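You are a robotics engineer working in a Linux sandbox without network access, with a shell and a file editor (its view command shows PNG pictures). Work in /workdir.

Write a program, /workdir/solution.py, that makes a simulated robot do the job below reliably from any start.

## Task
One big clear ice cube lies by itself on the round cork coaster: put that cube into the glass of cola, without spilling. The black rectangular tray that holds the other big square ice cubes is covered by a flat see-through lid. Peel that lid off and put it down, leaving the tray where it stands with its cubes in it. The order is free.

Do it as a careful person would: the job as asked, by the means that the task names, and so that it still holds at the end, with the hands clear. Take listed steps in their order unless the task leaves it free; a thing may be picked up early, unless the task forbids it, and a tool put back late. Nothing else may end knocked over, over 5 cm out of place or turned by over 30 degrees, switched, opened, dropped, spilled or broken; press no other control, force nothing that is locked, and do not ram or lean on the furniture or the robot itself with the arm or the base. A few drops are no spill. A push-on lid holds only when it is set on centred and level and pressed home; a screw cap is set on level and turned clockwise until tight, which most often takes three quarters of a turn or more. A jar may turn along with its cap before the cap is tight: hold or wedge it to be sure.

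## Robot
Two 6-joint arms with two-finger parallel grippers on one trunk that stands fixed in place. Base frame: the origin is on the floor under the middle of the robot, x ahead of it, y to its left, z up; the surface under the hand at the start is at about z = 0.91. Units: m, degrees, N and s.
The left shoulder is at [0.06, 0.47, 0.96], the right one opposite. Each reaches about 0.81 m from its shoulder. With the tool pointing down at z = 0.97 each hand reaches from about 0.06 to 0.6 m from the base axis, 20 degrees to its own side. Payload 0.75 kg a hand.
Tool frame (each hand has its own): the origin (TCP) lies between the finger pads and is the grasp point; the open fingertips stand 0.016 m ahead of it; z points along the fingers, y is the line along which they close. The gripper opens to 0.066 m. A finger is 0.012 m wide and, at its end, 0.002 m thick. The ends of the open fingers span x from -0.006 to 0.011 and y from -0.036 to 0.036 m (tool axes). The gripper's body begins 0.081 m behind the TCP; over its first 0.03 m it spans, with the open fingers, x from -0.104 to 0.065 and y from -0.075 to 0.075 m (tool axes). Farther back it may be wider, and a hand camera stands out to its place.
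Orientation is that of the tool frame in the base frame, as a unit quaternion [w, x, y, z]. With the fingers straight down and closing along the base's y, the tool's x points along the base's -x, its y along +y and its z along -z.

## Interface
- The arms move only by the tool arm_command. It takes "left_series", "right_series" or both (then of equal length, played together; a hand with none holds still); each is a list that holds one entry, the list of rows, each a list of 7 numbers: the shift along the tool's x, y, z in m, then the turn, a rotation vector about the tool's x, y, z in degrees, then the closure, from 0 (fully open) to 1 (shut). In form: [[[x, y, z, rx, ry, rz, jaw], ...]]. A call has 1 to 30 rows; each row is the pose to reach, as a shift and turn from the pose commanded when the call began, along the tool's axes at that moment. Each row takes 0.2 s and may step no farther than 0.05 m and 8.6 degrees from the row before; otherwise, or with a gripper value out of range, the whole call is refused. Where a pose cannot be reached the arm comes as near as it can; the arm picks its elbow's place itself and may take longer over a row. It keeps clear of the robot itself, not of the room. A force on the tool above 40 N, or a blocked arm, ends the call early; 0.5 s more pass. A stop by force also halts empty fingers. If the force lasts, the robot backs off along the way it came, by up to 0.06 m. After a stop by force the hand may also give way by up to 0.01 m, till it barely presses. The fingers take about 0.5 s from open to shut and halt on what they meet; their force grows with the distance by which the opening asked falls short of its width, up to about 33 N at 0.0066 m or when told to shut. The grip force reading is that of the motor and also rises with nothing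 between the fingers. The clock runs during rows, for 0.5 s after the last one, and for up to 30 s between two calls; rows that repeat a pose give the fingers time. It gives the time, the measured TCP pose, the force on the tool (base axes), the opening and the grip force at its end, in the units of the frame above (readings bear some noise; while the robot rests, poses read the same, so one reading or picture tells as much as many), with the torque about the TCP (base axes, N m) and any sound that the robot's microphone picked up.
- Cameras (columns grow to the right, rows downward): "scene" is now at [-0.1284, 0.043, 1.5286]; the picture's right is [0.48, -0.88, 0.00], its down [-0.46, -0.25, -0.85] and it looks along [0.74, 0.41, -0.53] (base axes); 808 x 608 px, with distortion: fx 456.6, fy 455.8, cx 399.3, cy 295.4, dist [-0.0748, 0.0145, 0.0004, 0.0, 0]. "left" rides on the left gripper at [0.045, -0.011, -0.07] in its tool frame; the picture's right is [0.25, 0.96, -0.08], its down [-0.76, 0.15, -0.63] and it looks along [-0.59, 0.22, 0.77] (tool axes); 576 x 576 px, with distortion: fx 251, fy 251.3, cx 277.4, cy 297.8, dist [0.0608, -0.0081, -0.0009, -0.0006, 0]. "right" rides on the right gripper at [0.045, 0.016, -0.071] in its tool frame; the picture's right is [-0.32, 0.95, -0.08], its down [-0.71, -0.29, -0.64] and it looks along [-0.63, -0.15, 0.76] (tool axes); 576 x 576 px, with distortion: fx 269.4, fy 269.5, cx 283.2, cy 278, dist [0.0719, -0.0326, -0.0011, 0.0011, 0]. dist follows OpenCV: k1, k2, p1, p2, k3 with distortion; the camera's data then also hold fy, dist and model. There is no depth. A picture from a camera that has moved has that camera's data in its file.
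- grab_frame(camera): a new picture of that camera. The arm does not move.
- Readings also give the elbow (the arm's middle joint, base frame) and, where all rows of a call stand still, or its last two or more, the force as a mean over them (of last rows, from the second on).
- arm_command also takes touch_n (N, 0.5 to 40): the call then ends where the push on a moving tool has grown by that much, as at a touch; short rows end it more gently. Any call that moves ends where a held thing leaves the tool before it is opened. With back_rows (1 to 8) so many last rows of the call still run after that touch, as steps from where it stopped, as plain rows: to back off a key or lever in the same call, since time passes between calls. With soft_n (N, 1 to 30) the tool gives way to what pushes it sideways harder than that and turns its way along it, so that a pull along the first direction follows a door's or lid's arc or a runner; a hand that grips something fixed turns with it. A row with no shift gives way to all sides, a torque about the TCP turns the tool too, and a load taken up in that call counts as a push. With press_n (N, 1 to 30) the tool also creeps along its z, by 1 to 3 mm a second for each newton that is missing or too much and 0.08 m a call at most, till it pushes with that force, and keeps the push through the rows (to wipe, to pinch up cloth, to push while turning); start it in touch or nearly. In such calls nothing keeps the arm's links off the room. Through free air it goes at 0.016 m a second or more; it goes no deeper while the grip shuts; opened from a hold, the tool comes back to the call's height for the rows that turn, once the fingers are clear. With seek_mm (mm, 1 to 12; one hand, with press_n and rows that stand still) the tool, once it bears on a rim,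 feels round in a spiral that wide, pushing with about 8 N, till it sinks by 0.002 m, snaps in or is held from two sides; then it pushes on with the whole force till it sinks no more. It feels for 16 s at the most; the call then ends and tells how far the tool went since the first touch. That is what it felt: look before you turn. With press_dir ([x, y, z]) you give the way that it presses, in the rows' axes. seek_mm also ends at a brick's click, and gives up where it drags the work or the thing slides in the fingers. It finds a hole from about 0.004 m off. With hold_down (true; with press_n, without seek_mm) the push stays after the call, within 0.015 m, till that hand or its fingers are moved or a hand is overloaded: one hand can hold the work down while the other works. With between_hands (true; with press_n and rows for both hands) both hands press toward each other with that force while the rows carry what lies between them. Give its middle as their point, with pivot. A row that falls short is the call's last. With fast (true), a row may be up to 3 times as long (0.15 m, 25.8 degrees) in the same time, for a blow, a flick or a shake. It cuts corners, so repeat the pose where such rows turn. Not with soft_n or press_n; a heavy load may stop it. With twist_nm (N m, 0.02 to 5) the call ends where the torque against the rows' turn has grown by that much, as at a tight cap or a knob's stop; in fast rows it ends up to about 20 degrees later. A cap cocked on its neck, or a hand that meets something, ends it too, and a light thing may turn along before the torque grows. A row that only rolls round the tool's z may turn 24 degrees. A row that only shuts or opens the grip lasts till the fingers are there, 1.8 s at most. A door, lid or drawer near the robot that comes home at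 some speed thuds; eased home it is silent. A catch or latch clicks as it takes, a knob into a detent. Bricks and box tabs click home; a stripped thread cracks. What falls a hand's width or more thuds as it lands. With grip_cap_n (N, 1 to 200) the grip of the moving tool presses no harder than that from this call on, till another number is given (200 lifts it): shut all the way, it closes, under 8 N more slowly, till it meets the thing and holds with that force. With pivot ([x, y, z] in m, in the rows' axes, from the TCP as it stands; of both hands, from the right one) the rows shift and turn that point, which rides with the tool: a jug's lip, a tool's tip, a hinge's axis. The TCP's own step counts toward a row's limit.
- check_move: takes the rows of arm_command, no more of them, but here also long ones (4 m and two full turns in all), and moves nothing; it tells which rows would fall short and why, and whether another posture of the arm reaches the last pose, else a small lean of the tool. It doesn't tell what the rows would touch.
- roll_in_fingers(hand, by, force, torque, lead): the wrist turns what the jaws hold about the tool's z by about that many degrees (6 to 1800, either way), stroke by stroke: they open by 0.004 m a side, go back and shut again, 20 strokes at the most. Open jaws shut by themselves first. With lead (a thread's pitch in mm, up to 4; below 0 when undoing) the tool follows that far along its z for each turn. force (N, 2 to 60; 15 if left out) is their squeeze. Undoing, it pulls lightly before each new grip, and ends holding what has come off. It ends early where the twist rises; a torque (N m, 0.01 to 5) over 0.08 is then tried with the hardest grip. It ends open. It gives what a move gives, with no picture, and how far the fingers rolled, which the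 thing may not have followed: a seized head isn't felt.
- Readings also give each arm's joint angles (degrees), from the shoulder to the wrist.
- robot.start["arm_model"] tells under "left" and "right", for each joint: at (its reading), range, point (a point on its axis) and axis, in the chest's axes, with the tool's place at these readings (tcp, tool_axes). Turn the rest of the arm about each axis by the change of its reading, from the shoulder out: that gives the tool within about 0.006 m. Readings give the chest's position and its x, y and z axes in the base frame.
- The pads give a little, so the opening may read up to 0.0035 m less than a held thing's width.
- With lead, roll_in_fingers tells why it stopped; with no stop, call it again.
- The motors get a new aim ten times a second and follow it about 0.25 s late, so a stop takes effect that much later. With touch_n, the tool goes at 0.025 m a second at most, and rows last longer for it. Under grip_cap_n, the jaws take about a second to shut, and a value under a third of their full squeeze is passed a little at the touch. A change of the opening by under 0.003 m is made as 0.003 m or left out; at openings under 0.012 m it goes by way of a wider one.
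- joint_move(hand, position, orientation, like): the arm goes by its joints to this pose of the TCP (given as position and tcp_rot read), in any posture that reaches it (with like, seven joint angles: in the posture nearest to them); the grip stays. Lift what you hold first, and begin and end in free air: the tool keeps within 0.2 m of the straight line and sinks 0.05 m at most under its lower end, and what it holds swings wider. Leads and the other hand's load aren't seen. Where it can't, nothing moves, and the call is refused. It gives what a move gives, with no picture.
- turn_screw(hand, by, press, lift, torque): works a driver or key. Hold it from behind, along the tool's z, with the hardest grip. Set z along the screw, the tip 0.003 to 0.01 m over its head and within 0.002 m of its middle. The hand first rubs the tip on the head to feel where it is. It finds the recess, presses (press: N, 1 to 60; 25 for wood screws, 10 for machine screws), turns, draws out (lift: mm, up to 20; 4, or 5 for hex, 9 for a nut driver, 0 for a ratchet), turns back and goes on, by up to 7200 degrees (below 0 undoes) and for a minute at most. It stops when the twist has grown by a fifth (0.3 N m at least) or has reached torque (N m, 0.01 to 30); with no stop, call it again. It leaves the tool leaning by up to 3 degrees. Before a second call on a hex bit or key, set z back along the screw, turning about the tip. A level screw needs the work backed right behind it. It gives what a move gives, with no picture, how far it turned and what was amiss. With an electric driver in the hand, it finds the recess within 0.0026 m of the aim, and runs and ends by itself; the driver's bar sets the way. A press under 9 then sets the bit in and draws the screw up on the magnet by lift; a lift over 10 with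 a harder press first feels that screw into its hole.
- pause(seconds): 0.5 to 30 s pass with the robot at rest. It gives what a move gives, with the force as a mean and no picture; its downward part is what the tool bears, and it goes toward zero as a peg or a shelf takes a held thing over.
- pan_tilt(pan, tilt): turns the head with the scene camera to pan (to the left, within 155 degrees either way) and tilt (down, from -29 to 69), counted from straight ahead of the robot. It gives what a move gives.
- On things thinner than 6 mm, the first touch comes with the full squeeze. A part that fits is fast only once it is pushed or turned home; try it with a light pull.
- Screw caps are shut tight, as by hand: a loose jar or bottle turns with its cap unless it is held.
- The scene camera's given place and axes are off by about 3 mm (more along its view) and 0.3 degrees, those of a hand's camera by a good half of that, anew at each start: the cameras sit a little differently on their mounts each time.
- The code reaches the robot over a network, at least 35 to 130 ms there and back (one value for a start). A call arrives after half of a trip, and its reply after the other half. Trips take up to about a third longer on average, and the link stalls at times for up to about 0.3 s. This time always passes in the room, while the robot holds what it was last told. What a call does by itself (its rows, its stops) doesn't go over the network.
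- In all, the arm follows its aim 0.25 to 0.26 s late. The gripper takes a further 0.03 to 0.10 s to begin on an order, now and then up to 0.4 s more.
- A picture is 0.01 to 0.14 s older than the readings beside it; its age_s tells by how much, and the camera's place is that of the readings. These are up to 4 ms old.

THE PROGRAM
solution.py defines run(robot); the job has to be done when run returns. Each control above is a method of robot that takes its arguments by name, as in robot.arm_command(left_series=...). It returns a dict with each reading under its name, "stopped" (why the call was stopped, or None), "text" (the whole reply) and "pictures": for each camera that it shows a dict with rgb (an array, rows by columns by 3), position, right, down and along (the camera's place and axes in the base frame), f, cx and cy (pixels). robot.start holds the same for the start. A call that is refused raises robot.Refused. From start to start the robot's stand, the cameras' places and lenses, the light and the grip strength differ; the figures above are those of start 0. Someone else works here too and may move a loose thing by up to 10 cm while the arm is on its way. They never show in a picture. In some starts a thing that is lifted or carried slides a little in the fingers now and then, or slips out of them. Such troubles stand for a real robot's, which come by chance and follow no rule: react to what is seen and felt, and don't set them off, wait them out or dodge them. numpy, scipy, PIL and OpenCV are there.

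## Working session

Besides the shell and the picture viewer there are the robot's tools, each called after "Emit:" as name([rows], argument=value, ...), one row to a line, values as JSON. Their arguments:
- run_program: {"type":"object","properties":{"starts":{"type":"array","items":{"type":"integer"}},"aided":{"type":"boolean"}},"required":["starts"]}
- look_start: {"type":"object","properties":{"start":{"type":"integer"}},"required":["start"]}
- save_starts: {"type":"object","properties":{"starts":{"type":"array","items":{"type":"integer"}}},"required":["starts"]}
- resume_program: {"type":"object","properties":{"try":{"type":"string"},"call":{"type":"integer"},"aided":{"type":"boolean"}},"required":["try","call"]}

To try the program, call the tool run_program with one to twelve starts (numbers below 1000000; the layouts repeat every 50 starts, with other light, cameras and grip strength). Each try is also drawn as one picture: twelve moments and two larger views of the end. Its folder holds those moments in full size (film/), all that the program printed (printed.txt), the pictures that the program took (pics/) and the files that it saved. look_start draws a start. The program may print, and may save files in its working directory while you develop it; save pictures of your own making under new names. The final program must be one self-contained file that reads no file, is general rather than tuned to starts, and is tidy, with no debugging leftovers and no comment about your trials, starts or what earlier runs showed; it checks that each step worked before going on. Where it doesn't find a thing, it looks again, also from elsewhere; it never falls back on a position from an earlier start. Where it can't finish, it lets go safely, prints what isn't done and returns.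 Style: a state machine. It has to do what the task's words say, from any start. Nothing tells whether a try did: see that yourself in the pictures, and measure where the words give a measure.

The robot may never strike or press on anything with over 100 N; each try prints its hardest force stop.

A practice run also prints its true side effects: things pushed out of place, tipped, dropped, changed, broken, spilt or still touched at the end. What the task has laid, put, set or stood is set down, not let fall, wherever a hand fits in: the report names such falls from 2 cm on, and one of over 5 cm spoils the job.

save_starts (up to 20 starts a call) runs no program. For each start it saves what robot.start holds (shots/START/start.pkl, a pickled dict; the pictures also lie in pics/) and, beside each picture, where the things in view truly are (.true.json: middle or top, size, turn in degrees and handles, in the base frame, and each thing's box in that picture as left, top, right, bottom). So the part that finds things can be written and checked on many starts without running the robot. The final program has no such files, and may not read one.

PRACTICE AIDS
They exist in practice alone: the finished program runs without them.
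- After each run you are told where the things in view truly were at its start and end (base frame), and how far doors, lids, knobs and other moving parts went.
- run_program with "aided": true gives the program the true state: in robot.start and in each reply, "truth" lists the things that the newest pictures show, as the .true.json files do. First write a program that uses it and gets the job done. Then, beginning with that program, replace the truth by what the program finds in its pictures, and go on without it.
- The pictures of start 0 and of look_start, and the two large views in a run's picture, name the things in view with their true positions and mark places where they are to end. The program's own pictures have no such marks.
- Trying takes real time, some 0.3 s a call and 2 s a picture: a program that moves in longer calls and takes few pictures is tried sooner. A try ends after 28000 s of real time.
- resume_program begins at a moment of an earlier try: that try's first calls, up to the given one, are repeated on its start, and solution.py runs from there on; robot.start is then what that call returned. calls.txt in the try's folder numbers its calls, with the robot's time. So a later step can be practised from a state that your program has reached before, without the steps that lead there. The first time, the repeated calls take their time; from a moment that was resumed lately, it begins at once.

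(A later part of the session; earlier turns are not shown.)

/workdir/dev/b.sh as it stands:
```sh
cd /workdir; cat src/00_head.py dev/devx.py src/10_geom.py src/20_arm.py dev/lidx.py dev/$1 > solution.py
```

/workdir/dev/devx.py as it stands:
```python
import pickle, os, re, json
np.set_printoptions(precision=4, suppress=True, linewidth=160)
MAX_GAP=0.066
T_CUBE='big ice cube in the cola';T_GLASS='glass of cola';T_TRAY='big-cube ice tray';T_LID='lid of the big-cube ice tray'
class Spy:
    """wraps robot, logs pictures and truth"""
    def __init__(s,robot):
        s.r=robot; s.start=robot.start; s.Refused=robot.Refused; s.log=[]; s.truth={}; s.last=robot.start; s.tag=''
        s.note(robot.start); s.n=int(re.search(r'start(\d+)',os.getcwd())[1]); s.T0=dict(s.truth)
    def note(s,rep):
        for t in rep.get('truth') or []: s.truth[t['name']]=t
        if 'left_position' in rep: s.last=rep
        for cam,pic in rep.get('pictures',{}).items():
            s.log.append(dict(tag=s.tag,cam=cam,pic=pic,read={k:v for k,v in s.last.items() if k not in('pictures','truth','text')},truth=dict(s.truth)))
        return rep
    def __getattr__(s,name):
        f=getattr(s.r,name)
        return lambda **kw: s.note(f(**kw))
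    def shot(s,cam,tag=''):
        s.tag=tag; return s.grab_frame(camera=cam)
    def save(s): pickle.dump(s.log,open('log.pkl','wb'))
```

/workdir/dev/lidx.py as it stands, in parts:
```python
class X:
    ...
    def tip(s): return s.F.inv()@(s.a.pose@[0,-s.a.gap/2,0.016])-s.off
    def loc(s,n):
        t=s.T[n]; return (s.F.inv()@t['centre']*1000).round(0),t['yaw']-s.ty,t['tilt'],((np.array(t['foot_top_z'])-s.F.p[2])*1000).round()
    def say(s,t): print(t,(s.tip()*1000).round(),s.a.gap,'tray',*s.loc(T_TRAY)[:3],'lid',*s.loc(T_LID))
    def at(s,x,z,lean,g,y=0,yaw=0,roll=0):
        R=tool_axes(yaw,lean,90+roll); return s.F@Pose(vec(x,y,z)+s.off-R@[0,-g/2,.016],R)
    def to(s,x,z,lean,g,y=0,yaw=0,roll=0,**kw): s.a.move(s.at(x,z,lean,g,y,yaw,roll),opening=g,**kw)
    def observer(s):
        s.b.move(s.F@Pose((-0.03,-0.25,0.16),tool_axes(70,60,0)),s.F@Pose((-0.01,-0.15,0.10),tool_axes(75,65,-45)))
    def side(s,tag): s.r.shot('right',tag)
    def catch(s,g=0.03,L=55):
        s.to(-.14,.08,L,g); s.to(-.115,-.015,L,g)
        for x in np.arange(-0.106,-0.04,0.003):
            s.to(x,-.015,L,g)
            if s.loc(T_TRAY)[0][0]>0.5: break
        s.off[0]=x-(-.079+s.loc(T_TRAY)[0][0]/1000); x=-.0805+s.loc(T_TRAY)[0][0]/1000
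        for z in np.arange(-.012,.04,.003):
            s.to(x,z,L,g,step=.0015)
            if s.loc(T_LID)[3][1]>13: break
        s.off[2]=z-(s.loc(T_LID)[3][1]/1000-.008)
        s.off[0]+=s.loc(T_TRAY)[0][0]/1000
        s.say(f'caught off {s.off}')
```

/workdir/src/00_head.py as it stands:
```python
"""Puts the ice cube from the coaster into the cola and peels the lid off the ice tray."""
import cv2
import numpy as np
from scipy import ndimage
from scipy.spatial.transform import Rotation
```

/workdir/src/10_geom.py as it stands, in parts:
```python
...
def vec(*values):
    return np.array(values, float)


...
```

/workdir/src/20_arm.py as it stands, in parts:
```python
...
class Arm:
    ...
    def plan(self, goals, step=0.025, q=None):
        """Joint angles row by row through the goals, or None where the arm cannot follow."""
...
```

Emit:
run_program(starts=[0,2,4,19], aided=true)

```text
start 0: the program ran to its end; ended at 59 s after 40 calls; force stops 0; side effects: cube tray was pushed out of place; cube tray lid is still touched; cube tray does not stay where it was left; picture: runs/014_start0/film.png
truly, at the start (base frame, m): big ice cube in the cola middle [0.426, 0.105, 0.937], turned -68.0 degrees; glass of cola middle [0.463, 0.526, 0.956], turned -66.0 degrees; big-cube ice tray middle [0.514, 0.311, 0.936], turned 7.0 degrees; lid of the big-cube ice tray middle [0.514, 0.311, 0.961], turned 7.0 degrees; coaster middle [0.426, 0.105, 0.913], turned -68.0 degrees; kitchen scale tare button middle [0.66, -0.563, 0.929], slid to -0.0 (shut 0.0, open 0.002)
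truly, at the end (base frame, m): big ice cube in the cola middle [0.426, 0.105, 0.937], turned -68.0 degrees; glass of cola middle [0.463, 0.526, 0.956], turned -66.0 degrees; big-cube ice tray middle [0.485, 0.309, 0.951], turned 7.0 degrees; lid of the big-cube ice tray middle [0.52, 0.314, 0.997], turned 4.0 degrees; big ice cube middle [0.538, 0.29, 0.961], turned 7.0 degrees; big ice cube middle [0.437, 0.278, 0.942], turned 7.0 degrees; coaster middle [0.426, 0.105, 0.913], turned -68.0 degrees; domed top of the ice ball mould middle [0.661, 0.099, 0.951], turned -56.0 degrees; ice ball mould middle [0.661, 0.099, 0.923], turned -56.0 degrees; sliver of ice middle [0.705, 0.123, 0.949], turned -60.0 degrees; top drawer unit drawer middle [0.506, 0.098, 0.78], slid to 0.0 (shut 0.0, open 0.475); left unit drawer middle [0.445, 0.627, 0.78], slid to 0.0 (shut 0.0, open 0.475); kitchen scale tare button middle [0.66, -0.563, 0.929], slid to -0.0 (shut 0.0, open 0.002)
truly, parts that move: kitchen scale tare button slides from 0 (shut) to 2 (open) mm: -0 at the start, -0 to -0 on the way, -0 at the end; top drawer unit drawer slides from 0 (shut) to 475 (open) mm: 0 at the start, 0 to 0 on the way, 0 at the end; left unit drawer slides from 0 (shut) to 475 (open) mm: 0 at the start, 0 to 0 on the way, 0 at the end; second drawer unit drawer slides from 0 (shut) to 475 (open) mm: 0 at the start, 0 to 0 on the way, 0 at the end
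caught off [0.012 0.    0.005] [-85.  -2.  10.] 0.0299 tray [  4.  -0. -25.] 0.0 0 lid [ 4. -0.  7.] 0.0 0 [-4. 18.]
in [-67.  -1.  10.] 0.0299 tray [  4.  -0. -25.] 0.0 0 lid [ 5. -1. 11.] 0.0 0 [-4. 27.]
shut [-65.  -1.  14.] 0.0018 tray [  1.  -0. -25.] 1.0 0 lid [ 3.  1. 13.] 1.0 3 [-7. 34.]
arc35 0.055 L55 [-59.   0.  31.] 0.0018 tray [  1.  -0. -25.] 1.0 0 lid [ 4. -0. 22.] 1.0 4 [-7. 51.]
arc50 0.055 L40 [-49.   1.  40.] 0.0018 tray [  1.  -1. -25.] 1.0 0 lid [ 4. -0. 29.] 1.0 3 [-8. 66.]
arc65 0.055 L25 [-37.   1.  47.] 0.0018 tray [  1.  -1. -25.] 2.0 0 lid [14. -1. 27.] 1.0 18 [-23.  77.]
out0.12 [-37.   1.  50.] 0.0018 tray [ -5.  -1. -25.] 1.0 0 lid [17. -1. 24.] 1.0 25 [-29.  79.]
out0.25 [-39.   0.  54.] 0.0018 tray [-13.  -1. -25.] 1.0 0 lid [11. -1. 24.] 0.0 28 [-32.  81.]
out0.38 [-40.   0.  58.] 0.0018 tray [-19.  -2. -25.] 1.0 0 lid [ 7. -1. 22.] 0.0 34 [-37.  83.]
out0.50 [-40.  -0.  63.] 0.0018 tray [-26.  -2. -25.] 0.0 0 lid [ 5. -2. 19.] -1.0 43 [-45.  85.]
out0.62 [-40.  -2.  69.] 0.0018 tray [-31.  -3. -24.] 0.0 1 lid [ 5. -4. 19.] -2.0 51 [-48.  87.]
out0.75 [-41.  -0.  75.] 0.0018 tray [-31.  -1. -21.] 0.0 4 lid [ 7. -1. 21.] -3.0 58 [-48.  91.]
out0.88 [-41.  -0.  84.] 0.0018 tray [-30.  -0. -14.] 0.0 8 lid [ 6.  0. 29.] -3.0 60 [-40. 101.]
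out1.00 [-41.  -0.  90.] 0.0018 tray [-29.   2. -11.] 0.0 11 lid [ 6.  2. 35.] -3.0 61 [-36. 107.]

start 2: the program crashed; ended at 55 s after 35 calls; force stops 0; side effects: none; picture: runs/014_start2/film.png
truly, at the start (base frame, m): big ice cube in the cola middle [0.468, -0.108, 0.932], turned -96.0 degrees; glass of cola middle [0.51, 0.31, 0.952], turned -91.0 degrees; big-cube ice tray middle [0.573, 0.093, 0.931], turned 0.0 degrees; lid of the big-cube ice tray middle [0.573, 0.093, 0.956], turned 0.0 degrees; lid of the spare ice tray middle [0.664, -0.427, 0.956], turned -86.0 degrees; spare ice tray middle [0.664, -0.427, 0.931], turned -86.0 degrees; coaster middle [0.468, -0.108, 0.909], turned -96.0 degrees
truly, at the end (base frame, m): big ice cube in the cola middle [0.468, -0.108, 0.932], turned -96.0 degrees; glass of cola middle [0.51, 0.31, 0.952], turned -91.0 degrees; big-cube ice tray middle [0.596, 0.096, 0.931], turned 1.0 degrees; lid of the big-cube ice tray middle [0.595, 0.096, 0.957], turned 1.0 degrees; coaster middle [0.468, -0.108, 0.909], turned -96.0 degrees; domed top of the ice ball mould middle [0.694, -0.134, 0.946], turned -62.0 degrees; ice ball mould middle [0.694, -0.134, 0.919], turned -62.0 degrees; top drawer unit drawer middle [0.54, -0.117, 0.775], slid to 0.0 (shut 0.0, open 0.475); lid of the spare ice tray middle [0.664, -0.427, 0.956], turned -86.0 degrees; left unit drawer middle [0.539, 0.415, 0.775], slid to 0.0 (shut 0.0, open 0.475); spare ice tray middle [0.664, -0.427, 0.931], turned -86.0 degrees
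truly, parts that move: top drawer unit drawer slides from 0 (shut) to 475 (open) mm: 0 at the start, 0 to 0 on the way, 0 at the end; left unit drawer slides from 0 (shut) to 475 (open) mm: 0 at the start, 0 to 0 on the way, 0 at the end; second drawer unit drawer slides from 0 (shut) to 475 (open) mm: 0 at the start, 0 to 0 on the way, 0 at the end
caught off [0.015 0.    0.011] [-86.  -2.  -2.] 0.0302 tray [  6.   1. -19.] 0.0 4 lid [8. 1. 5.] 0.0 4 [-4. 15.]
in [-72.  -3.   4.] 0.0304 tray [ 19.   1. -17.] 0.0 6 lid [22.  1.  8.] 0.0 6 [-5. 21.]
shut [-68.  -1.   8.] 0.0078 tray [ 22.   2. -15.] 0.0 8 lid [25.  2. 10.] 0.0 8 [-5. 25.]
arc35 0.055 L55 [-61.  -0.  23.] 0.0071 tray [26.  2. -8.] -1.0 13 lid [31.  2. 17.] -1.0 13 [-7. 40.]
arc50 0.055 L40 [-53.  -1.  37.] 0.0076 tray [31.  1. -1.] 0.0 20 lid [39.  1. 23.] 0.0 20 [-9. 55.]
arc65 0.055 L27 [-42.  -1.  47.] 0.005 tray [ 27.   1. -25.] 1.0 0 lid [30.  2. 29.] 1.0 0 [-4. 62.]
Traceback (most recent call last):
  File "solution.py", line 304, in run
    s.to(x,z,l,0,step=.004 if r<.0555 else .001); s.say(f'arc{th} {r:.3f} L{l}')
    ~~~~^^^^^^^^^^^^^^^^^^^^^^^^^^^^^^^^^^^^^^^^
  File "solution.py", line 275, in to
    def to(s,x,z,lean,g,y=0,yaw=0,roll=0,**kw): s.a.move(s.at(x,z,lean,g,y,yaw,roll),opening=g,**kw)
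                                                ~~~~~~~~^^^^^^^^^^^^^^^^^^^^^^^^^^^^^^^^^^^^^^^^^^^^
  File "solution.py", line 245, in move
    self.follow(path, **options)
    ~~~~~~~~~~~^^^^^^^^^^^^^^^^^
  File "solution.py", line 225, in follow
    self.send(rows[:count], **options)
    ~~~~~~~~~^^^^^^^^^^^^^^^^^^^^^^^^^
  File "solution.py", line 239, in send
    raise Setback(f"the {self.hand} arm was stopped: {self.reading['stopped'] or 'it fell short'}")
<run_path>.Setback: the left arm was stopped: stopped in row 6 (left hand): the held thing left the tool; the commanded pose is now the measured one

start 4: the program ran to its end; ended at 85 s after 53 calls; force stops 0; side effects: cube tray lid is still touched; picture: runs/014_start4/film.png
truly, at the start (base frame, m): big ice cube in the cola middle [0.392, 0.182, 0.927], turned -90.0 degrees; glass of cola middle [0.458, 0.618, 0.947], turned -82.0 degrees; big-cube ice tray middle [0.508, 0.388, 0.926], turned 3.0 degrees; lid of the big-cube ice tray middle [0.508, 0.388, 0.951], turned 3.0 degrees; coaster middle [0.392, 0.182, 0.904], turned -90.0 degrees; kitchen scale tare button middle [0.591, -0.494, 0.92], slid to -0.0 (shut 0.0, open 0.002); kitchen scale middle [0.674, -0.435, 0.91], turned -87.0 degrees
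truly, at the end (base frame, m): big ice cube in the cola middle [0.392, 0.182, 0.927], turned -90.0 degrees; glass of cola middle [0.458, 0.618, 0.947], turned -82.0 degrees; big-cube ice tray middle [0.487, 0.384, 0.926], turned 4.0 degrees; lid of the big-cube ice tray middle [0.513, 0.389, 1.007], turned 0.0 degrees; big ice cube middle [0.438, 0.354, 0.926], turned 4.0 degrees; big ice cube middle [0.535, 0.412, 0.926], turned 4.0 degrees; big ice cube middle [0.54, 0.361, 0.926], turned 4.0 degrees; coaster middle [0.392, 0.182, 0.904], turned -90.0 degrees; domed top of the ice ball mould middle [0.639, 0.167, 0.941], turned -60.0 degrees; ice ball mould middle [0.639, 0.167, 0.913], turned -60.0 degrees; top drawer unit drawer middle [0.484, 0.177, 0.77], slid to 0.0 (shut 0.0, open 0.475); kitchen scale tare button middle [0.591, -0.494, 0.92], slid to -0.0 (shut 0.0, open 0.002); left unit drawer middle [0.461, 0.709, 0.77], slid to 0.0 (shut 0.0, open 0.475); kitchen scale middle [0.674, -0.435, 0.91], turned -87.0 degrees
truly, parts that move: kitchen scale tare button slides from 0 (shut) to 2 (open) mm: -0 at the start, -0 to -0 on the way, -0 at the end; top drawer unit drawer slides from 0 (shut) to 475 (open) mm: 0 at the start, 0 to 0 on the way, 0 at the end; left unit drawer slides from 0 (shut) to 475 (open) mm: 0 at the start, 0 to 0 on the way, 0 at the end; second drawer unit drawer slides from 0 (shut) to 475 (open) mm: 0 at the start, 0 to 0 on the way, 0 at the end
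0.  1. 21.] 0.0 0 [-4. 47.]
arc50 0.055 L40 [-50.  -0.  39.] 0.0019 tray [ -3.   0. -25.] 1.0 0 lid [ 1. -0. 29.] 1.0 1 [-5. 63.]
arc65 0.055 L25 [-38.  -0.  46.] 0.0019 tray [ -2.  -1. -25.] 1.0 0 lid [ 1. -1. 33.] 1.0 2 [-5. 73.]
arc80 0.054 L15 [-26.  -0.  47.] 0.0019 tray [ -2.  -1. -25.] 1.0 0 lid [ 1. -1. 35.] 1.0 2 [-5. 75.]
arc90 0.054 L15 [-16.  -1.  48.] 0.0019 tray [ 15.  -1. -24.] 2.0 1 lid [19. -1. 35.] 2.0 2 [-5. 75.]
arc100 0.054 L15 [-6. -1. 48.] 0.0019 tray [ 15.  -1. -24.] 2.0 1 lid [19. -1. 35.] 2.0 2 [-5. 75.]
arc100 0.056 L15 [-5. -0. 50.] 0.0019 tray [ 15.  -1. -23.] 2.0 2 lid [20. -0. 36.] 2.0 3 [-5. 77.]
arc100 0.058 L15 [-6. -0. 52.] 0.0019 tray [ 16.  -1. -22.] 2.0 2 lid [21. -0. 36.] 2.0 4 [-5. 79.]
arc100 0.060 L15 [-6. -0. 53.] 0.0019 tray [ 16.  -1. -21.] 2.0 3 lid [22. -0. 37.] 2.0 4 [-5. 79.]
arc100 0.062 L15 [-5. -0. 56.] 0.0019 tray [ 17.  -1. -18.] 2.0 5 lid [24. -0. 39.] 2.0 6 [-6. 83.]
arc100 0.064 L15 [-4. -0. 58.] 0.0019 tray [ 18.  -1. -17.] 2.0 6 lid [25. -0. 39.] 2.0 7 [-6. 85.]
arc100 0.066 L15 [-4. -0. 60.] 0.0019 tray [ 19.   0. -15.] 2.0 7 lid [26. -0. 40.] 2.0 8 [-6. 87.]
arc100 0.068 L15 [-3. -1. 62.] 0.0019 tray [ 19.   0. -14.] 2.0 8 lid [28. -0. 41.] 2.0 10 [-6. 89.]
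arc100 0.070 L15 [-3. -0. 64.] 0.0019 tray [ 21.  -0. -12.] 2.0 10 lid [29. -1. 42.] 2.0 11 [-7. 91.]
arc100 0.072 L15 [-3. -0. 65.] 0.0019 tray [ 21.  -0. -12.] 2.0 11 lid [30. -1. 42.] 2.0 12 [-7. 91.]
arc100 0.074 L15 [-2. -0. 67.] 0.0019 tray [ 22.  -0. -10.] 2.0 12 lid [32.  0. 43.] 2.0 13 [-7. 93.]
arc100 0.076 L15 [-2. -0. 68.] 0.0019 tray [23. -0. -9.] 2.0 13 lid [33.  0. 44.] 2.0 15 [-8. 95.]
arc100 0.078 L15 [-2. -0. 69.] 0.0019 tray [24. -0. -8.] 2.0 14 lid [34.  0. 44.] 2.0 16 [-8. 97.]
out0.12 [-7. -1. 72.] 0.0019 tray [19. -1. -5.] 2.0 16 lid [30. -1. 45.] 2.0 18 [-9. 99.]
out0.25 [-11.  -0.  73.] 0.0019 tray [16.  0. -3.] 1.0 18 lid [28.  1. 45.] 1.0 20 [-9. 99.]
out0.38 [-16.  -0.  75.] 0.0019 tray [10.  0.  0.] 1.0 20 lid [24.  1. 45.] 1.0 23 [-10. 101.]
out0.50 [-21.   0.  77.] 0.0019 tray [5. 1. 2.] 1.0 22 lid [19.  0. 44.] 1.0 25 [-11.  99.]
out0.62 [-26.   1.  81.] 0.0019 tray [-3.  1.  5.] 0.0 25 lid [14.  1. 44.] 0.0 29 [-12. 101.]
out0.75 [-30.  -0.  89.] 0.0019 tray [-21.  -3. -25.] 1.0 0 lid [17. -1. 38.] -3.0 61 [-34. 113.]
out0.88 [-35.  -1.  95.] 0.0019 tray [-21.  -3. -25.] 1.0 0 lid [11. -1. 47.] -3.0 57 [-23. 119.]
out1.00 [-41.  -2.  99.] 0.0019 tray [-21.  -3. -25.] 1.0 0 lid [ 5.  1. 55.] -3.0 53 [-13. 123.]

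start 19: the program crashed; ended at 60 s after 37 calls; force stops 0; side effects: none; picture: runs/014_start19/film.png
truly, at the start (base frame, m): big ice cube in the cola middle [0.538, -0.059, 0.938], turned -88.0 degrees; glass of cola middle [0.543, 0.367, 0.958], turned -87.0 degrees; big-cube ice tray middle [0.632, 0.146, 0.937], turned 6.0 degrees; lid of the big-cube ice tray middle [0.632, 0.146, 0.962], turned 6.0 degrees; coaster middle [0.538, -0.059, 0.914], turned -88.0 degrees
truly, at the end (base frame, m): big ice cube in the cola middle [0.538, -0.059, 0.938], turned -88.0 degrees; glass of cola middle [0.543, 0.367, 0.958], turned -87.0 degrees; big-cube ice tray middle [0.602, 0.146, 0.937], turned 5.0 degrees; lid of the big-cube ice tray middle [0.648, 0.15, 0.962], turned 5.0 degrees; big ice cube middle [0.555, 0.115, 0.937], turned 5.0 degrees; coaster middle [0.538, -0.059, 0.914], turned -88.0 degrees; domed top of the ice ball mould middle [0.775, -0.068, 0.952], turned -56.0 degrees; ice ball mould middle [0.775, -0.068, 0.924], turned -56.0 degrees; top drawer unit drawer middle [0.621, -0.067, 0.781], slid to 0.0 (shut 0.0, open 0.475); left unit drawer middle [0.566, 0.463, 0.781], slid to 0.0 (shut 0.0, open 0.475)
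truly, parts that move: top drawer unit drawer slides from 0 (shut) to 475 (open) mm: 0 at the start, 0 to 0 on the way, 0 at the end; left unit drawer slides from 0 (shut) to 475 (open) mm: 0 at the start, 0 to 0 on the way, 0 at the end; second drawer unit drawer slides from 0 (shut) to 475 (open) mm: 0 at the start, 0 to 0 on the way, 0 at the end
[-65.  -0.  14.] 0.0021 tray [  0.   1. -25.] -1.0 0 lid [ 3.  2. 14.] -1.0 0 [-4. 33.]
arc35 0.055 L55 [-58.   0.  30.] 0.0018 tray [ -1.   2. -25.] -1.0 0 lid [ 2.  2. 22.] -1.0 0 [-5. 48.]
arc50 0.055 L40 [-51.  -2.  40.] 0.0018 tray [ -3.   2. -25.] -1.0 0 lid [ 1.  3. 28.] -1.0 2 [-5. 62.]
arc65 0.055 L29 [-40.  -4.  46.] 0.0018 tray [ -3.   2. -25.] -1.0 0 lid [ 1.  3. 31.] -1.0 2 [-6. 68.]
arc80 0.054 L33 [-28.  -3.  49.] 0.0018 tray [ -3.   2. -25.] -1.0 0 lid [ 1.  3. 32.] -1.0 1 [-5. 70.]
arc90 0.054 L35 [-15.  -4.  50.] 0.0018 tray [  1.   3. -25.] -1.0 0 lid [ 5.  2. 31.] -1.0 2 [-7. 70.]
arc100 0.054 L37 [-5. -3. 51.] 0.0021 tray [  1.   3. -25.] -1.0 0 lid [43.  3. 22.] -1.0 20 [-25.  70.]
out0.12 [-9.  0. 48.] 0.0021 tray [ -6.   5. -25.] -1.0 0 lid [45.  4. 23.] -1.0 14 [-19.  66.]
out0.25 [-13.   1.  52.] 0.0021 tray [-15.   5. -25.] -1.0 0 lid [35.  4. 24.] -1.0 16 [-21.  70.]
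out0.38 [-18.  -1.  54.] 0.0021 tray [-24.   4. -25.] -1.0 0 lid [26.  2. 24.] -1.0 19 [-25.  72.]
out0.50 [-22.  -0.  59.] 0.0021 tray [-26.   4. -22.] -1.0 2 lid [25.  2. 28.] -1.0 22 [-21.  76.]
out0.62 [-27.   1.  65.] 0.0021 tray [-28.   4. -18.] -1.0 6 lid [22.  3. 34.] -1.0 24 [-15.  84.]
out0.75 [-30.   0.  71.] 0.0021 tray [-30.   3. -14.] -1.0 9 lid [20.  2. 38.] -1.0 28 [-13.  88.]
Traceback (most recent call last):
  File "solution.py", line 308, in run
    s.to(x0+(-.04-x0)*k,z0+(.10-z0)*k,l0+(80-l0)*k,0,step=.004); s.say(f'out{k:.2f}')
    ~~~~^^^^^^^^^^^^^^^^^^^^^^^^^^^^^^^^^^^^^^^^^^^^^^^^^^^^^^^
  File "solution.py", line 275, in to
    def to(s,x,z,lean,g,y=0,yaw=0,roll=0,**kw): s.a.move(s.at(x,z,lean,g,y,yaw,roll),opening=g,**kw)
                                                ~~~~~~~~^^^^^^^^^^^^^^^^^^^^^^^^^^^^^^^^^^^^^^^^^^^^
  File "solution.py", line 245, in move
    self.follow(path, **options)
    ~~~~~~~~~~~^^^^^^^^^^^^^^^^^
  File "solution.py", line 225, in follow
    self.send(rows[:count], **options)
    ~~~~~~~~~^^^^^^^^^^^^^^^^^^^^^^^^^
  File "solution.py", line 239, in send
    raise Setback(f"the {self.hand} arm was stopped: {self.reading['stopped'] or 'it fell short'}")
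<run_path>.Setback: the left arm was stopped: stopped in row 4 (left hand): the held thing left the tool; the commanded pose is now the measured one
```

View /workdir/runs/014_start0/film.png

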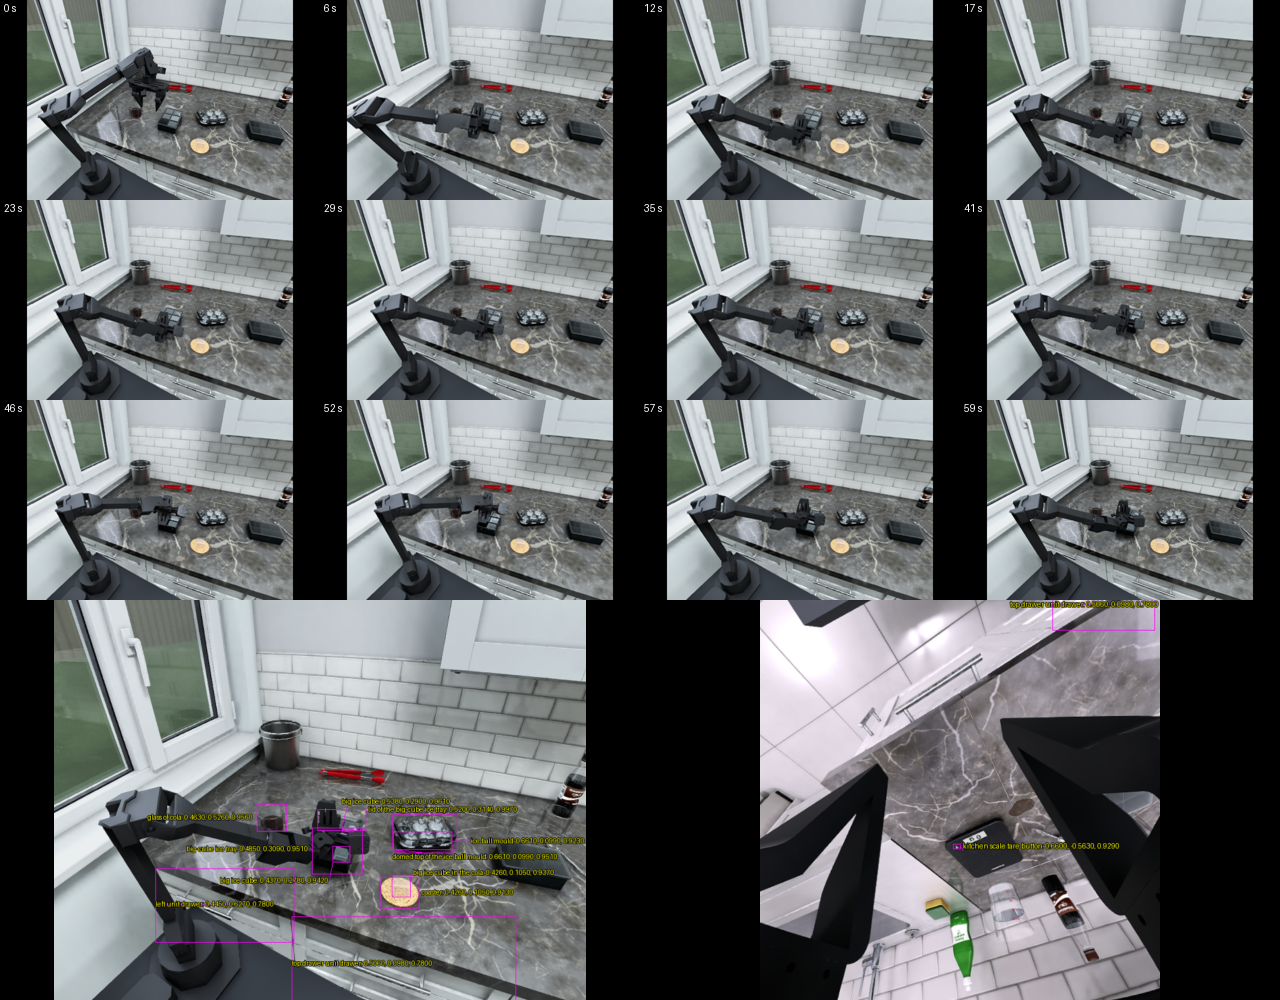

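```bash
cd /workdir && ls runs/014_start0 runs/014_start0/film; python3 -c "
from PIL import Image;import glob
for f in sorted(glob.glob('runs/014_start0/film/*')): print(f,Image.open(f).size)"
```

```text
runs/014_start0:
calls.txt
film
film.png
log.pkl
pics
printed.txt
solution.py

runs/014_start0/film:
00_0s.png
01_6s.png
02_12s.png
03_17s.png
04_23s.png
05_29s.png
06_35s.png
07_41s.png
08_46s.png
09_52s.png
10_57s.png
11_59s.png
runs/014_start0/film/00_0s.png (640, 400)
runs/014_start0/film/01_6s.png (640, 400)
runs/014_start0/film/02_12s.png (640, 400)
runs/014_start0/film/03_17s.png (640, 400)
runs/014_start0/film/04_23s.png (640, 400)
runs/014_start0/film/05_29s.png (640, 400)
runs/014_start0/film/06_35s.png (640, 400)
runs/014_start0/film/07_41s.png (640, 400)
runs/014_start0/film/08_46s.png (640, 400)
runs/014_start0/film/09_52s.png (640, 400)
runs/014_start0/film/10_57s.png (640, 400)
runs/014_start0/film/11_59s.png (640, 400)
```

```bash
cd /workdir && for r in 007_start0 010_start5 011_start5; do echo == $r; tail -n 32 runs/$r/printed.txt | cut -c1-150; sed -n '/^def run/,$p' runs/$r/solution.py | tail -n 22; done
```

```text
== 007_start0
touch [-70.3  -0.9  -5.7] 0.0244 tray [  3.  -0. -25.] 0 lid [ 3. -0. -1.] 0 [-4.  1.] 
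up [-70.5   1.9  15.6] 0.0242 tray [  6.   0. -25.] 0 lid [6. 0. 7.] 0 [-4. 18.] 
in [-66.4  -0.6  12.3] 0.0242 tray [  6.   0. -25.] 0 lid [6. 0. 7.] 0 [-4. 18.] 
in [-62.5  -0.1  14.1] 0.0242 tray [  6.   0. -25.] 0 lid [6. 0. 9.] 0 [-4. 21.] 
in [-56.7   0.7  14.1] 0.0242 tray [  6.   0. -25.] 0 lid [ 7.  0. 10.] 0 [-4. 24.] 
g14 [-56.8  -0.5  14. ] 0.0143 tray [  6.   0. -25.] 0 lid [ 7.  0. 10.] 0 [-4. 24.] 
g0 [-55.9  -0.3  16.4] 0.0026 tray [  3.   1. -25.] 0 lid [ 5.  1. 10.] 0 [-4. 25.] 
lift [-59.5   0.7  33.5] 0.0024 tray [ -5.   2. -24.] 1 lid [-2.  2. 20.] 1 [-4. 44.] 
lift [-48.9   2.   62.3] 0.0024 tray [-15.   2. -17.] 7 lid [-8.  1. 34.] 9 [-7. 75.] 
lift [-38.4  -0.3  98. ] 0.0024 tray [-28.  -2.  15.] 36 lid [-9. -2. 46.] 37 [-18. 111.] 
lift [-27.4   0.3 127.9] 0.0024 tray [-19.  -3.  46.] 40 lid [ 1. -3. 73.] 42 [  6. 141.] 
lift [-19.    0.6 159. ] 0.0024 tray [-12.  -3.  77.] 42 lid [  9.  -2. 105.] 44 [ 36. 172.] 
lift [-16.7  -0.5 189.2] 0.0024 tray [-10.  -4. 109.] 42 lid [ 11.  -4. 135.] 44 [ 66. 202.] 
l80 [-58.1  -2.6 190.1] 0.0024 tray [-35.  -4. 111.] 31 lid [-19.  -4. 139.] 33 [ 85. 194.] 
l100 [-56.   -0.6 189.1] 0.0024 tray [-10.   4. 119.] 12 lid [ -1.   4. 153.] 16 [121. 184.] 
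    def say(t): print(t,tip(),a.gap,'tray',*loc(TRAY)[:2],'lid',*loc(LID),a.last['stopped'] or '')
    def to(x,z,lean,g,y=0,**kw):
        R=tool(ty,lean,90); return a.go(P(x,y,z)-R@[0,-np.sign(R[2,1])*g/2,0.016],R,jaw=1-g/.066,**kw)
    try:
        g=0.024; L=55
        to(-.14,.08,L,g); to(-.11,-.01,L,g); to(-.09,-.006,L,g,step=.005)
        for x in np.arange(-0.08,-0.05,0.002):
            to(x,-.006,L,g)
            if abs(T[TRAY]['centre'][0]-tray[0])>0.0005: break
        say('touch'); x-=0.002
        to(x,.014,L,g,step=.002); say('up'); a.shot(tag='up')
        for i in range(1,4):
            to(x+.005*i,.014,L,g,step=.002); say('in')
        a.shot(tag='in'); x+=.015
        to(x,.014,L,0.014); say('g14')
        to(x,.014,L,0.0,hold=4); say('g0'); a.shot(tag='shut')
        for z,dx in [(.04,0),(.07,.01),(.10,.02),(.13,.03),(.16,.04),(.19,.04)]:
            to(x+dx,z,L,0,step=.008); say('lift'); 
            if z in(.07,.13,.19): a.shot(tag=f'z{z}'); a.shot('scene')
        to(x,.19,80,0); say('l80');a.shot('scene')
        to(x,.19,100,0); say('l100');a.shot('scene');a.shot()
    finally: a.save()
== 010_start5
0 [-86.   1.  10.] 0.0245 tray [  9.  -1. -25.] 0 lid [ 9. -1.  8.] 0 [-4. 19.] 
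in [-72.   1.   6.] 0.0245 tray [  9.  -1. -25.] 0 lid [ 9. -1.  9.] 0 [-4. 23.] 
shut [-68.   1.  14.] 0.0025 tray [  6.  -0. -25.] 0 lid [ 9. -0. 13.] 0 [-4. 31.] 
arc35 [-67.   0.  21.] 0.0025 tray [  6.  -1. -24.] 1 lid [ 9. -1. 17.] 1 [-4. 37.] 
arc50 [-56.   1.  35.] 0.0025 tray [  6.  -0. -24.] 0 lid [ 9. -0. 23.] 0 [-4. 51.] 
arc65 [-45.   2.  43.] 0.0025 tray [  6.  -0. -24.] 0 lid [ 9. -0. 28.] 0 [-4. 60.] 
arc80 [-28.   3.  50.] 0.0025 tray [  6.  -0. -25.] 0 lid [ 9. -0. 32.] 0 [-4. 68.] 
r t 33.5 p [0.423  0.0712 0.9775] z [ 0.4    0.76  -0.513] F [-11.7 -13.5   3.3] gap 0.0 25.9 q [  54.    30.2    0.    81.2   35.5   12.  -130.2]  
r t 36.4 p [0.4308 0.0741 0.9649] z [ 0.417  0.784 -0.46 ] F [ 0.2 -0.9 10.5] gap 0.0 25.8 q [  53.4   32.1    0.    82.6   69.2    8.2 -163.3]  
held [-28.   2.  50.] 0.0025 tray [  7.  -1. -25.] 0 lid [10. -0. 32.] 0 [-4. 68.] 
F[-18.7  19.5  -6.7] R[1.5, -0.5, 10.0] [-26.   2.  50.] 0.0025 tray [  7.  -1. -25.] 0 lid [10. -0. 32.] 0 [-4. 68.] 
F[-18.4  19.5  -9.5] R[0.6, -0.6, 10.6] [-26.   2.  50.] 0.0025 tray [  7.  -1. -25.] 0 lid [10. -1. 32.] 0 [-4. 68.] 
F[-16.9  17.9  -8.3] R[0.4, -0.9, 9.9] [-27.   2.  51.] 0.0025 tray [  7.  -1. -25.] 0 lid [10. -1. 33.] 0 [-4. 70.] 
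F[-19.4  20.4 -13.2] R[0.4, -1.1, 10.6] [-27.   2.  53.] 0.0025 tray [  7.  -1. -25.] 0 lid [10. -1. 33.] 1 [-5. 71.] 
F[-18.8  20.1 -14.9] R[-0.2, -1.5, 11.2] [-27.   2.  53.] 0.0025 tray [  7.  -1. -25.] 0 lid [10. -1. 34.] 1 [-5. 73.] 
F[-18.7  19.7 -17.4] R[-0.1, -0.7, 12.4] [-26.   2.  54.] 0.0025 tray [  7.  -1. -25.] 0 lid [10. -1. 34.] 1 [-5. 73.] 
F[-19.2  20.  -19.1] R[0.0, -1.3, 11.4] [-26.   1.  55.] 0.0025 tray [  7.  -1. -25.] 0 lid [10. -1. 34.] 1 [-4. 73.] 
F[-18.8  20.5 -20.4] R[-1.0, -1.0, 11.7] [-26.   1.  56.] 0.0025 tray [  7.  -1. -24.] 1 lid [10. -1. 36.] 1 [-3. 75.] 
F[-19.3  20.5 -21.1] R[-2.0, -1.4, 11.5] [-26.   2.  57.] 0.0025 tray [  7.  -1. -23.] 1 lid [ 9. -1. 36.] 2 [-3. 77.] 
F[-19.9  22.6 -23.1] R[-1.8, -1.8, 11.1] [-26.   2.  60.] 0.0025 tray [  6.  -1. -20.] 4 lid [ 7. -1. 38.] 4 [-3. 79.] 
F[-1.6  1.9 -4.1] R[1.9, 3.9, 0.4] [-25.   2.  60.] 0.0025 tray [  5.   2. -21.] 4 lid [ 7. -0. 38.] 2 [-3. 79.] stopped in row 4 (left hand): the for
F[-19.   17.  -16.4] R[1.5, 1.5, -0.1] [-26.   3.  59.] 0.0025 tray [  3.   3. -22.] 3 lid [ 6.  1. 38.] 2 [-3. 79.] 
F[-21.4  20.8 -21.3] R[-0.3, 0.9, 0.3] [-27.   3.  61.] 0.0025 tray [  3.   3. -20.] 4 lid [ 5.  1. 39.] 2 [-2. 81.] 
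F[-22.3  21.5 -20.8] R[-0.5, 2.4, 0.6] [-27.   3.  62.] 0.0025 tray [  3.   4. -19.] 4 lid [ 5.  2. 40.] 2 [-2. 83.] 
F[-20.7  19.5 -20.4] R[-1.1, -0.7, 1.2] [-27.   2.  66.] 0.0025 tray [  3.   4. -16.] 6 lid [ 4.  1. 42.] 3 [-2. 85.] 
F[-21.6  20.  -22.2] R[-0.7, -0.5, 1.2] [-27.   3.  68.] 0.0025 tray [  2.   5. -14.] 7 lid [ 3.  2. 43.] 5 [-1. 89.] 
F[-23.5  20.3 -23.3] R[-1.5, -1.1, 2.5] [-27.   3.  71.] 0.0025 tray [  2.   6. -11.] 9 lid [ 3.  2. 45.] 6 [-1. 91.] 
F[-13.3  10.8 -13.6] R[-1.7, -0.7, 1.2] [-27.   0.  75.] 0.0025 tray [  6.  10. -25.] 0 lid [ 8. -1. 44.] 2 [-6. 95.] 
F[-20.9  17.6 -20.2] R[-1.7, 0.7, 1.1] [-29.  -2.  82.] 0.0025 tray [  6.  12. -22.] 2 lid [ 7. -4. 50.] 1 [ -1. 101.] 
F[-21.5  18.  -20.9] R[-2.5, -0.1, 0.5] [-29.  -2.  85.] 0.0025 tray [  6.  12. -20.] 3 lid [ 6. -4. 51.] 2 [  0. 103.] 
F[-11.8   9.3 -10.4] R[-0.7, -1.2, 0.2] [-29.  -1.  88.] 0.0025 tray [  7.  13. -25.] 0 lid [ 7. -3. 53.] 9 [ -1. 107.] 
F[-22.9  17.7 -15.5] R[-1.2, -1.3, 0.4] [-30.  -1.  97.] 0.0025 tray [  7.  13. -25.] 0 lid [ 4. -3. 56.] 17 [ -2. 115.] 
def run(robot):
    s=X(robot,5); a,b=s.a,s.b
    try:
        x=-.086; L=55; g=.024; s.say('0')
        s.to(x+.014,.012,L,g,step=.003); s.say('in')
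        s.to(x+.016,.016,L,0,hold=4); s.say('shut'); s.side('shut')
        h=np.array([-.020,-.008]); r=0.055
        for th in (35,50,65,80):
            t=np.radians(th); s.to(h[0]-r*np.cos(t),h[1]+r*np.sin(t),90-th,0,step=.004); s.say(f'arc{th}')
        s.side('arc')
        b.take(a.last)
        R=tool(s.ty+60,60,-90)
        b.go(s.P(-.065,-.045,.03)-R@[0,0,.016],R,jaw=1); b.say('r'); s.side('r')
        b.go(s.P(-.065,-.045,-.02)-R@[0,0,.016],R,jaw=1,step=.004); b.say('r'); s.side('r'); a.shot('scene')
        a.take(b.last); s.say('held')
        for i in range(22):
            a.rel((0,0,.003),step=.0015,hold=2); s.say(f'F{a.F} R{a.last["right_ft_force"]}')
            if i%7==6: s.side('pull')
    finally: s.a.save()
== 011_start5
0 [-28.   2.  50.] 0.0025 tray [  6.  -0. -25.] 0 lid [ 9. -0. 32.] 0 [-4. 68.] 
up [14.2 -8.6 14. ] [-22.   1.  53.] 0.0025 tray [  7.  -1. -24.] 1 lid [ 9. -1. 33.] 1 [-4. 70.] 
up [ 15.3 -12.8   9.2] [-33.  -0.  49.] 0.0025 tray [  7.  -1. -25.] 0 lid [10. -2. 31.] 1 [-5. 67.] 
up [-8.6  7.7 -7.9] [-26.  -3.  65.] 0.0025 tray [  7.  -2. -25.] 0 lid [19. -9. 30.] 20 [-21.  83.] 
up [-16.2  14.3  -8.6] [-28.  -3.  63.] 0.0025 tray [  7.  -2. -25.] 0 lid [19. -8. 31.] 17 [-17.  81.] 
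up [  8.4 -10.8   7.1] [-28.  -1.  70.] 0.0025 tray [  7.  -2. -25.] 0 lid [20. -5. 39.] 16 [-10.  87.] 
wait [ 9.4 -9.7  6.7] [-28.  -1.  70.] 0.0025 tray [  7.  -2. -25.] 0 lid [20. -5. 38.] 17 [-11.  87.] 
wait [ 9.9 -9.9  6.5] [-28.  -1.  70.] 0.0025 tray [  7.  -2. -25.] 0 lid [20. -5. 38.] 17 [-11.  87.] 
wait [  9.3 -10.6   6.5] [-28.  -1.  70.] 0.0025 tray [  7.  -2. -25.] 0 lid [20. -5. 38.] 17 [-11.  87.] 
roll5 [ 18.2 -17.4   6.1] [-28.   3.  68.] 0.0025 tray [  7.  -2. -25.] 0 lid [19. -6. 39.] 18 [-10.  89.] 
roll10 [ 14.  -14.8   4.8] [-29.  12.  74.] 0.0025 tray [  7.  -2. -25.] 0 lid [19.  1. 49.] 16 [-1. 99.] 
roll15 [ 15.8 -15.5   5.9] [-27.  17.  76.] 0.0025 tray [  7.  -2. -25.] 0 lid [18.  2. 52.] 21 [ -2. 105.] 
roll20 [ 15.7 -13.6   4.8] [-28.  23.  76.] 0.0025 tray [  7.  -2. -25.] 0 lid [18.  6. 54.] 24 [ -1. 109.] 
roll25 [ 15.7 -11.1   5.6] [-28.  29.  76.] 0.0025 tray [  7.  -2. -25.] 0 lid [18.  8. 56.] 29 [ -3. 115.] 
roll30 [15.9 -9.8  3.5] [-27.  35.  75.] 0.0025 tray [  7.  -2. -25.] 0 lid [16.  9. 48.] 37 [-19. 117.] 
def run(robot):
    s=X(robot,5); a,b=s.a,s.b
    try:
        s.say('0')
        for z in (.054,.058,.062,.066,.072):
            s.to(-.026,z,15,0,step=.002); s.say(f'up {a.F}'); 
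        s.side('up')
        for i in range(3):
            a.take(robot.pause(seconds=10)); s.say(f'wait {a.F}')
        s.side('wait')
        p0=a.p;R0=a.R; piv=s.P(0,0,0)
        for r in (5,10,15,20,25,30):
            Q=Rz(s.ty)@Rx(-r)@Rz(-s.ty)
            a.go(piv+Q@(p0-piv)+[0,0,.0005*r],Q@R0); s.say(f'roll{r} {a.F}'); s.side(f'roll{r}')
    finally: s.a.save()
```

```bash
cd /workdir/dev && python3 - <<'EOF'
s=open('lidx.py').read()
s=s.replace("""            if s.loc(T_LID)[3][1]>13: break
""","""            if verbose: s.say('rise')
            if s.loc(T_LID)[3][1]>13 and s.loc(T_TRAY)[2]<1: break
""").replace("def catch(s,g=0.03,L=55):","def catch(s,g=0.03,L=55,verbose=False):")
s=s.replace("""    def say(s,t): print(t,(s.tip()*1000).round(),s.a.gap,'tray',*s.loc(T_TRAY)[:3],'lid',*s.loc(T_LID))""",
"""    def say(s,t):
        f=lambda v:' '.join(f'{x:.0f}' for x in np.ravel(v))
        a,b=s.loc(T_TRAY),s.loc(T_LID)
        print(f"{t:10s} tip {f(s.tip()*1000)} g{s.a.gap*1000:.1f} | tray {f(a[0])} y{a[1]:.0f} t{a[2]} | lid {f(b[0])} y{b[1]:.0f} t{b[2]} [{f(b[3])}] F {f(s.a.reading['left_ft_force'])}",file=open('say.txt','a'))
        if 'sound' in s.a.reading['text'].lower() or s.a.reading.get('sound'): print('   SOUND',s.a.reading['text'][-200:],file=open('say.txt','a'))
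    def lean_for(s,x,z,want):
        for l in range(int(want),60,2):
            if s.a.plan([s.at(x,z,l,0)]) is not None and s.a.plan([s.at(x,z,l-2,0)]) is not None: return l
        return 60""")
open('lidx.py','w').write(s)
EOF
cat > e13.py <<'EOF'
def run(robot):
    s=X(robot); a=s.a
    try:
        s.catch(verbose=True)
        s.to(-.067,.010,55,.03,step=.003); s.say('in')
        s.to(-.066,.016,55,0,rest=4); s.say('shut')
        h=vec(-.013,0)
        for th,r in [(35,.055),(50,.056),(65,.057),(80,.057)]+[(85,r) for r in np.arange(.058,.09,.003)]+[(85,.088)]*4:
            t=np.radians(th); x,z=h[0]-r*np.cos(t),h[1]+r*np.sin(t); l=s.lean_for(x,z,max(10,90-th))
            s.to(x,z,l,0,step=.004 if r<.0575 else .001,rest=2 if r<.0879 else 25); s.say(f'a{th} {r*1000:.0f} L{l}')
            if s.loc(T_LID)[2]-s.loc(T_TRAY)[2]>8: break
    except Setback as e: s.say(str(e))
    finally: s.r.save()
EOF
sh b.sh e13.py
```

```text
(no output)
```

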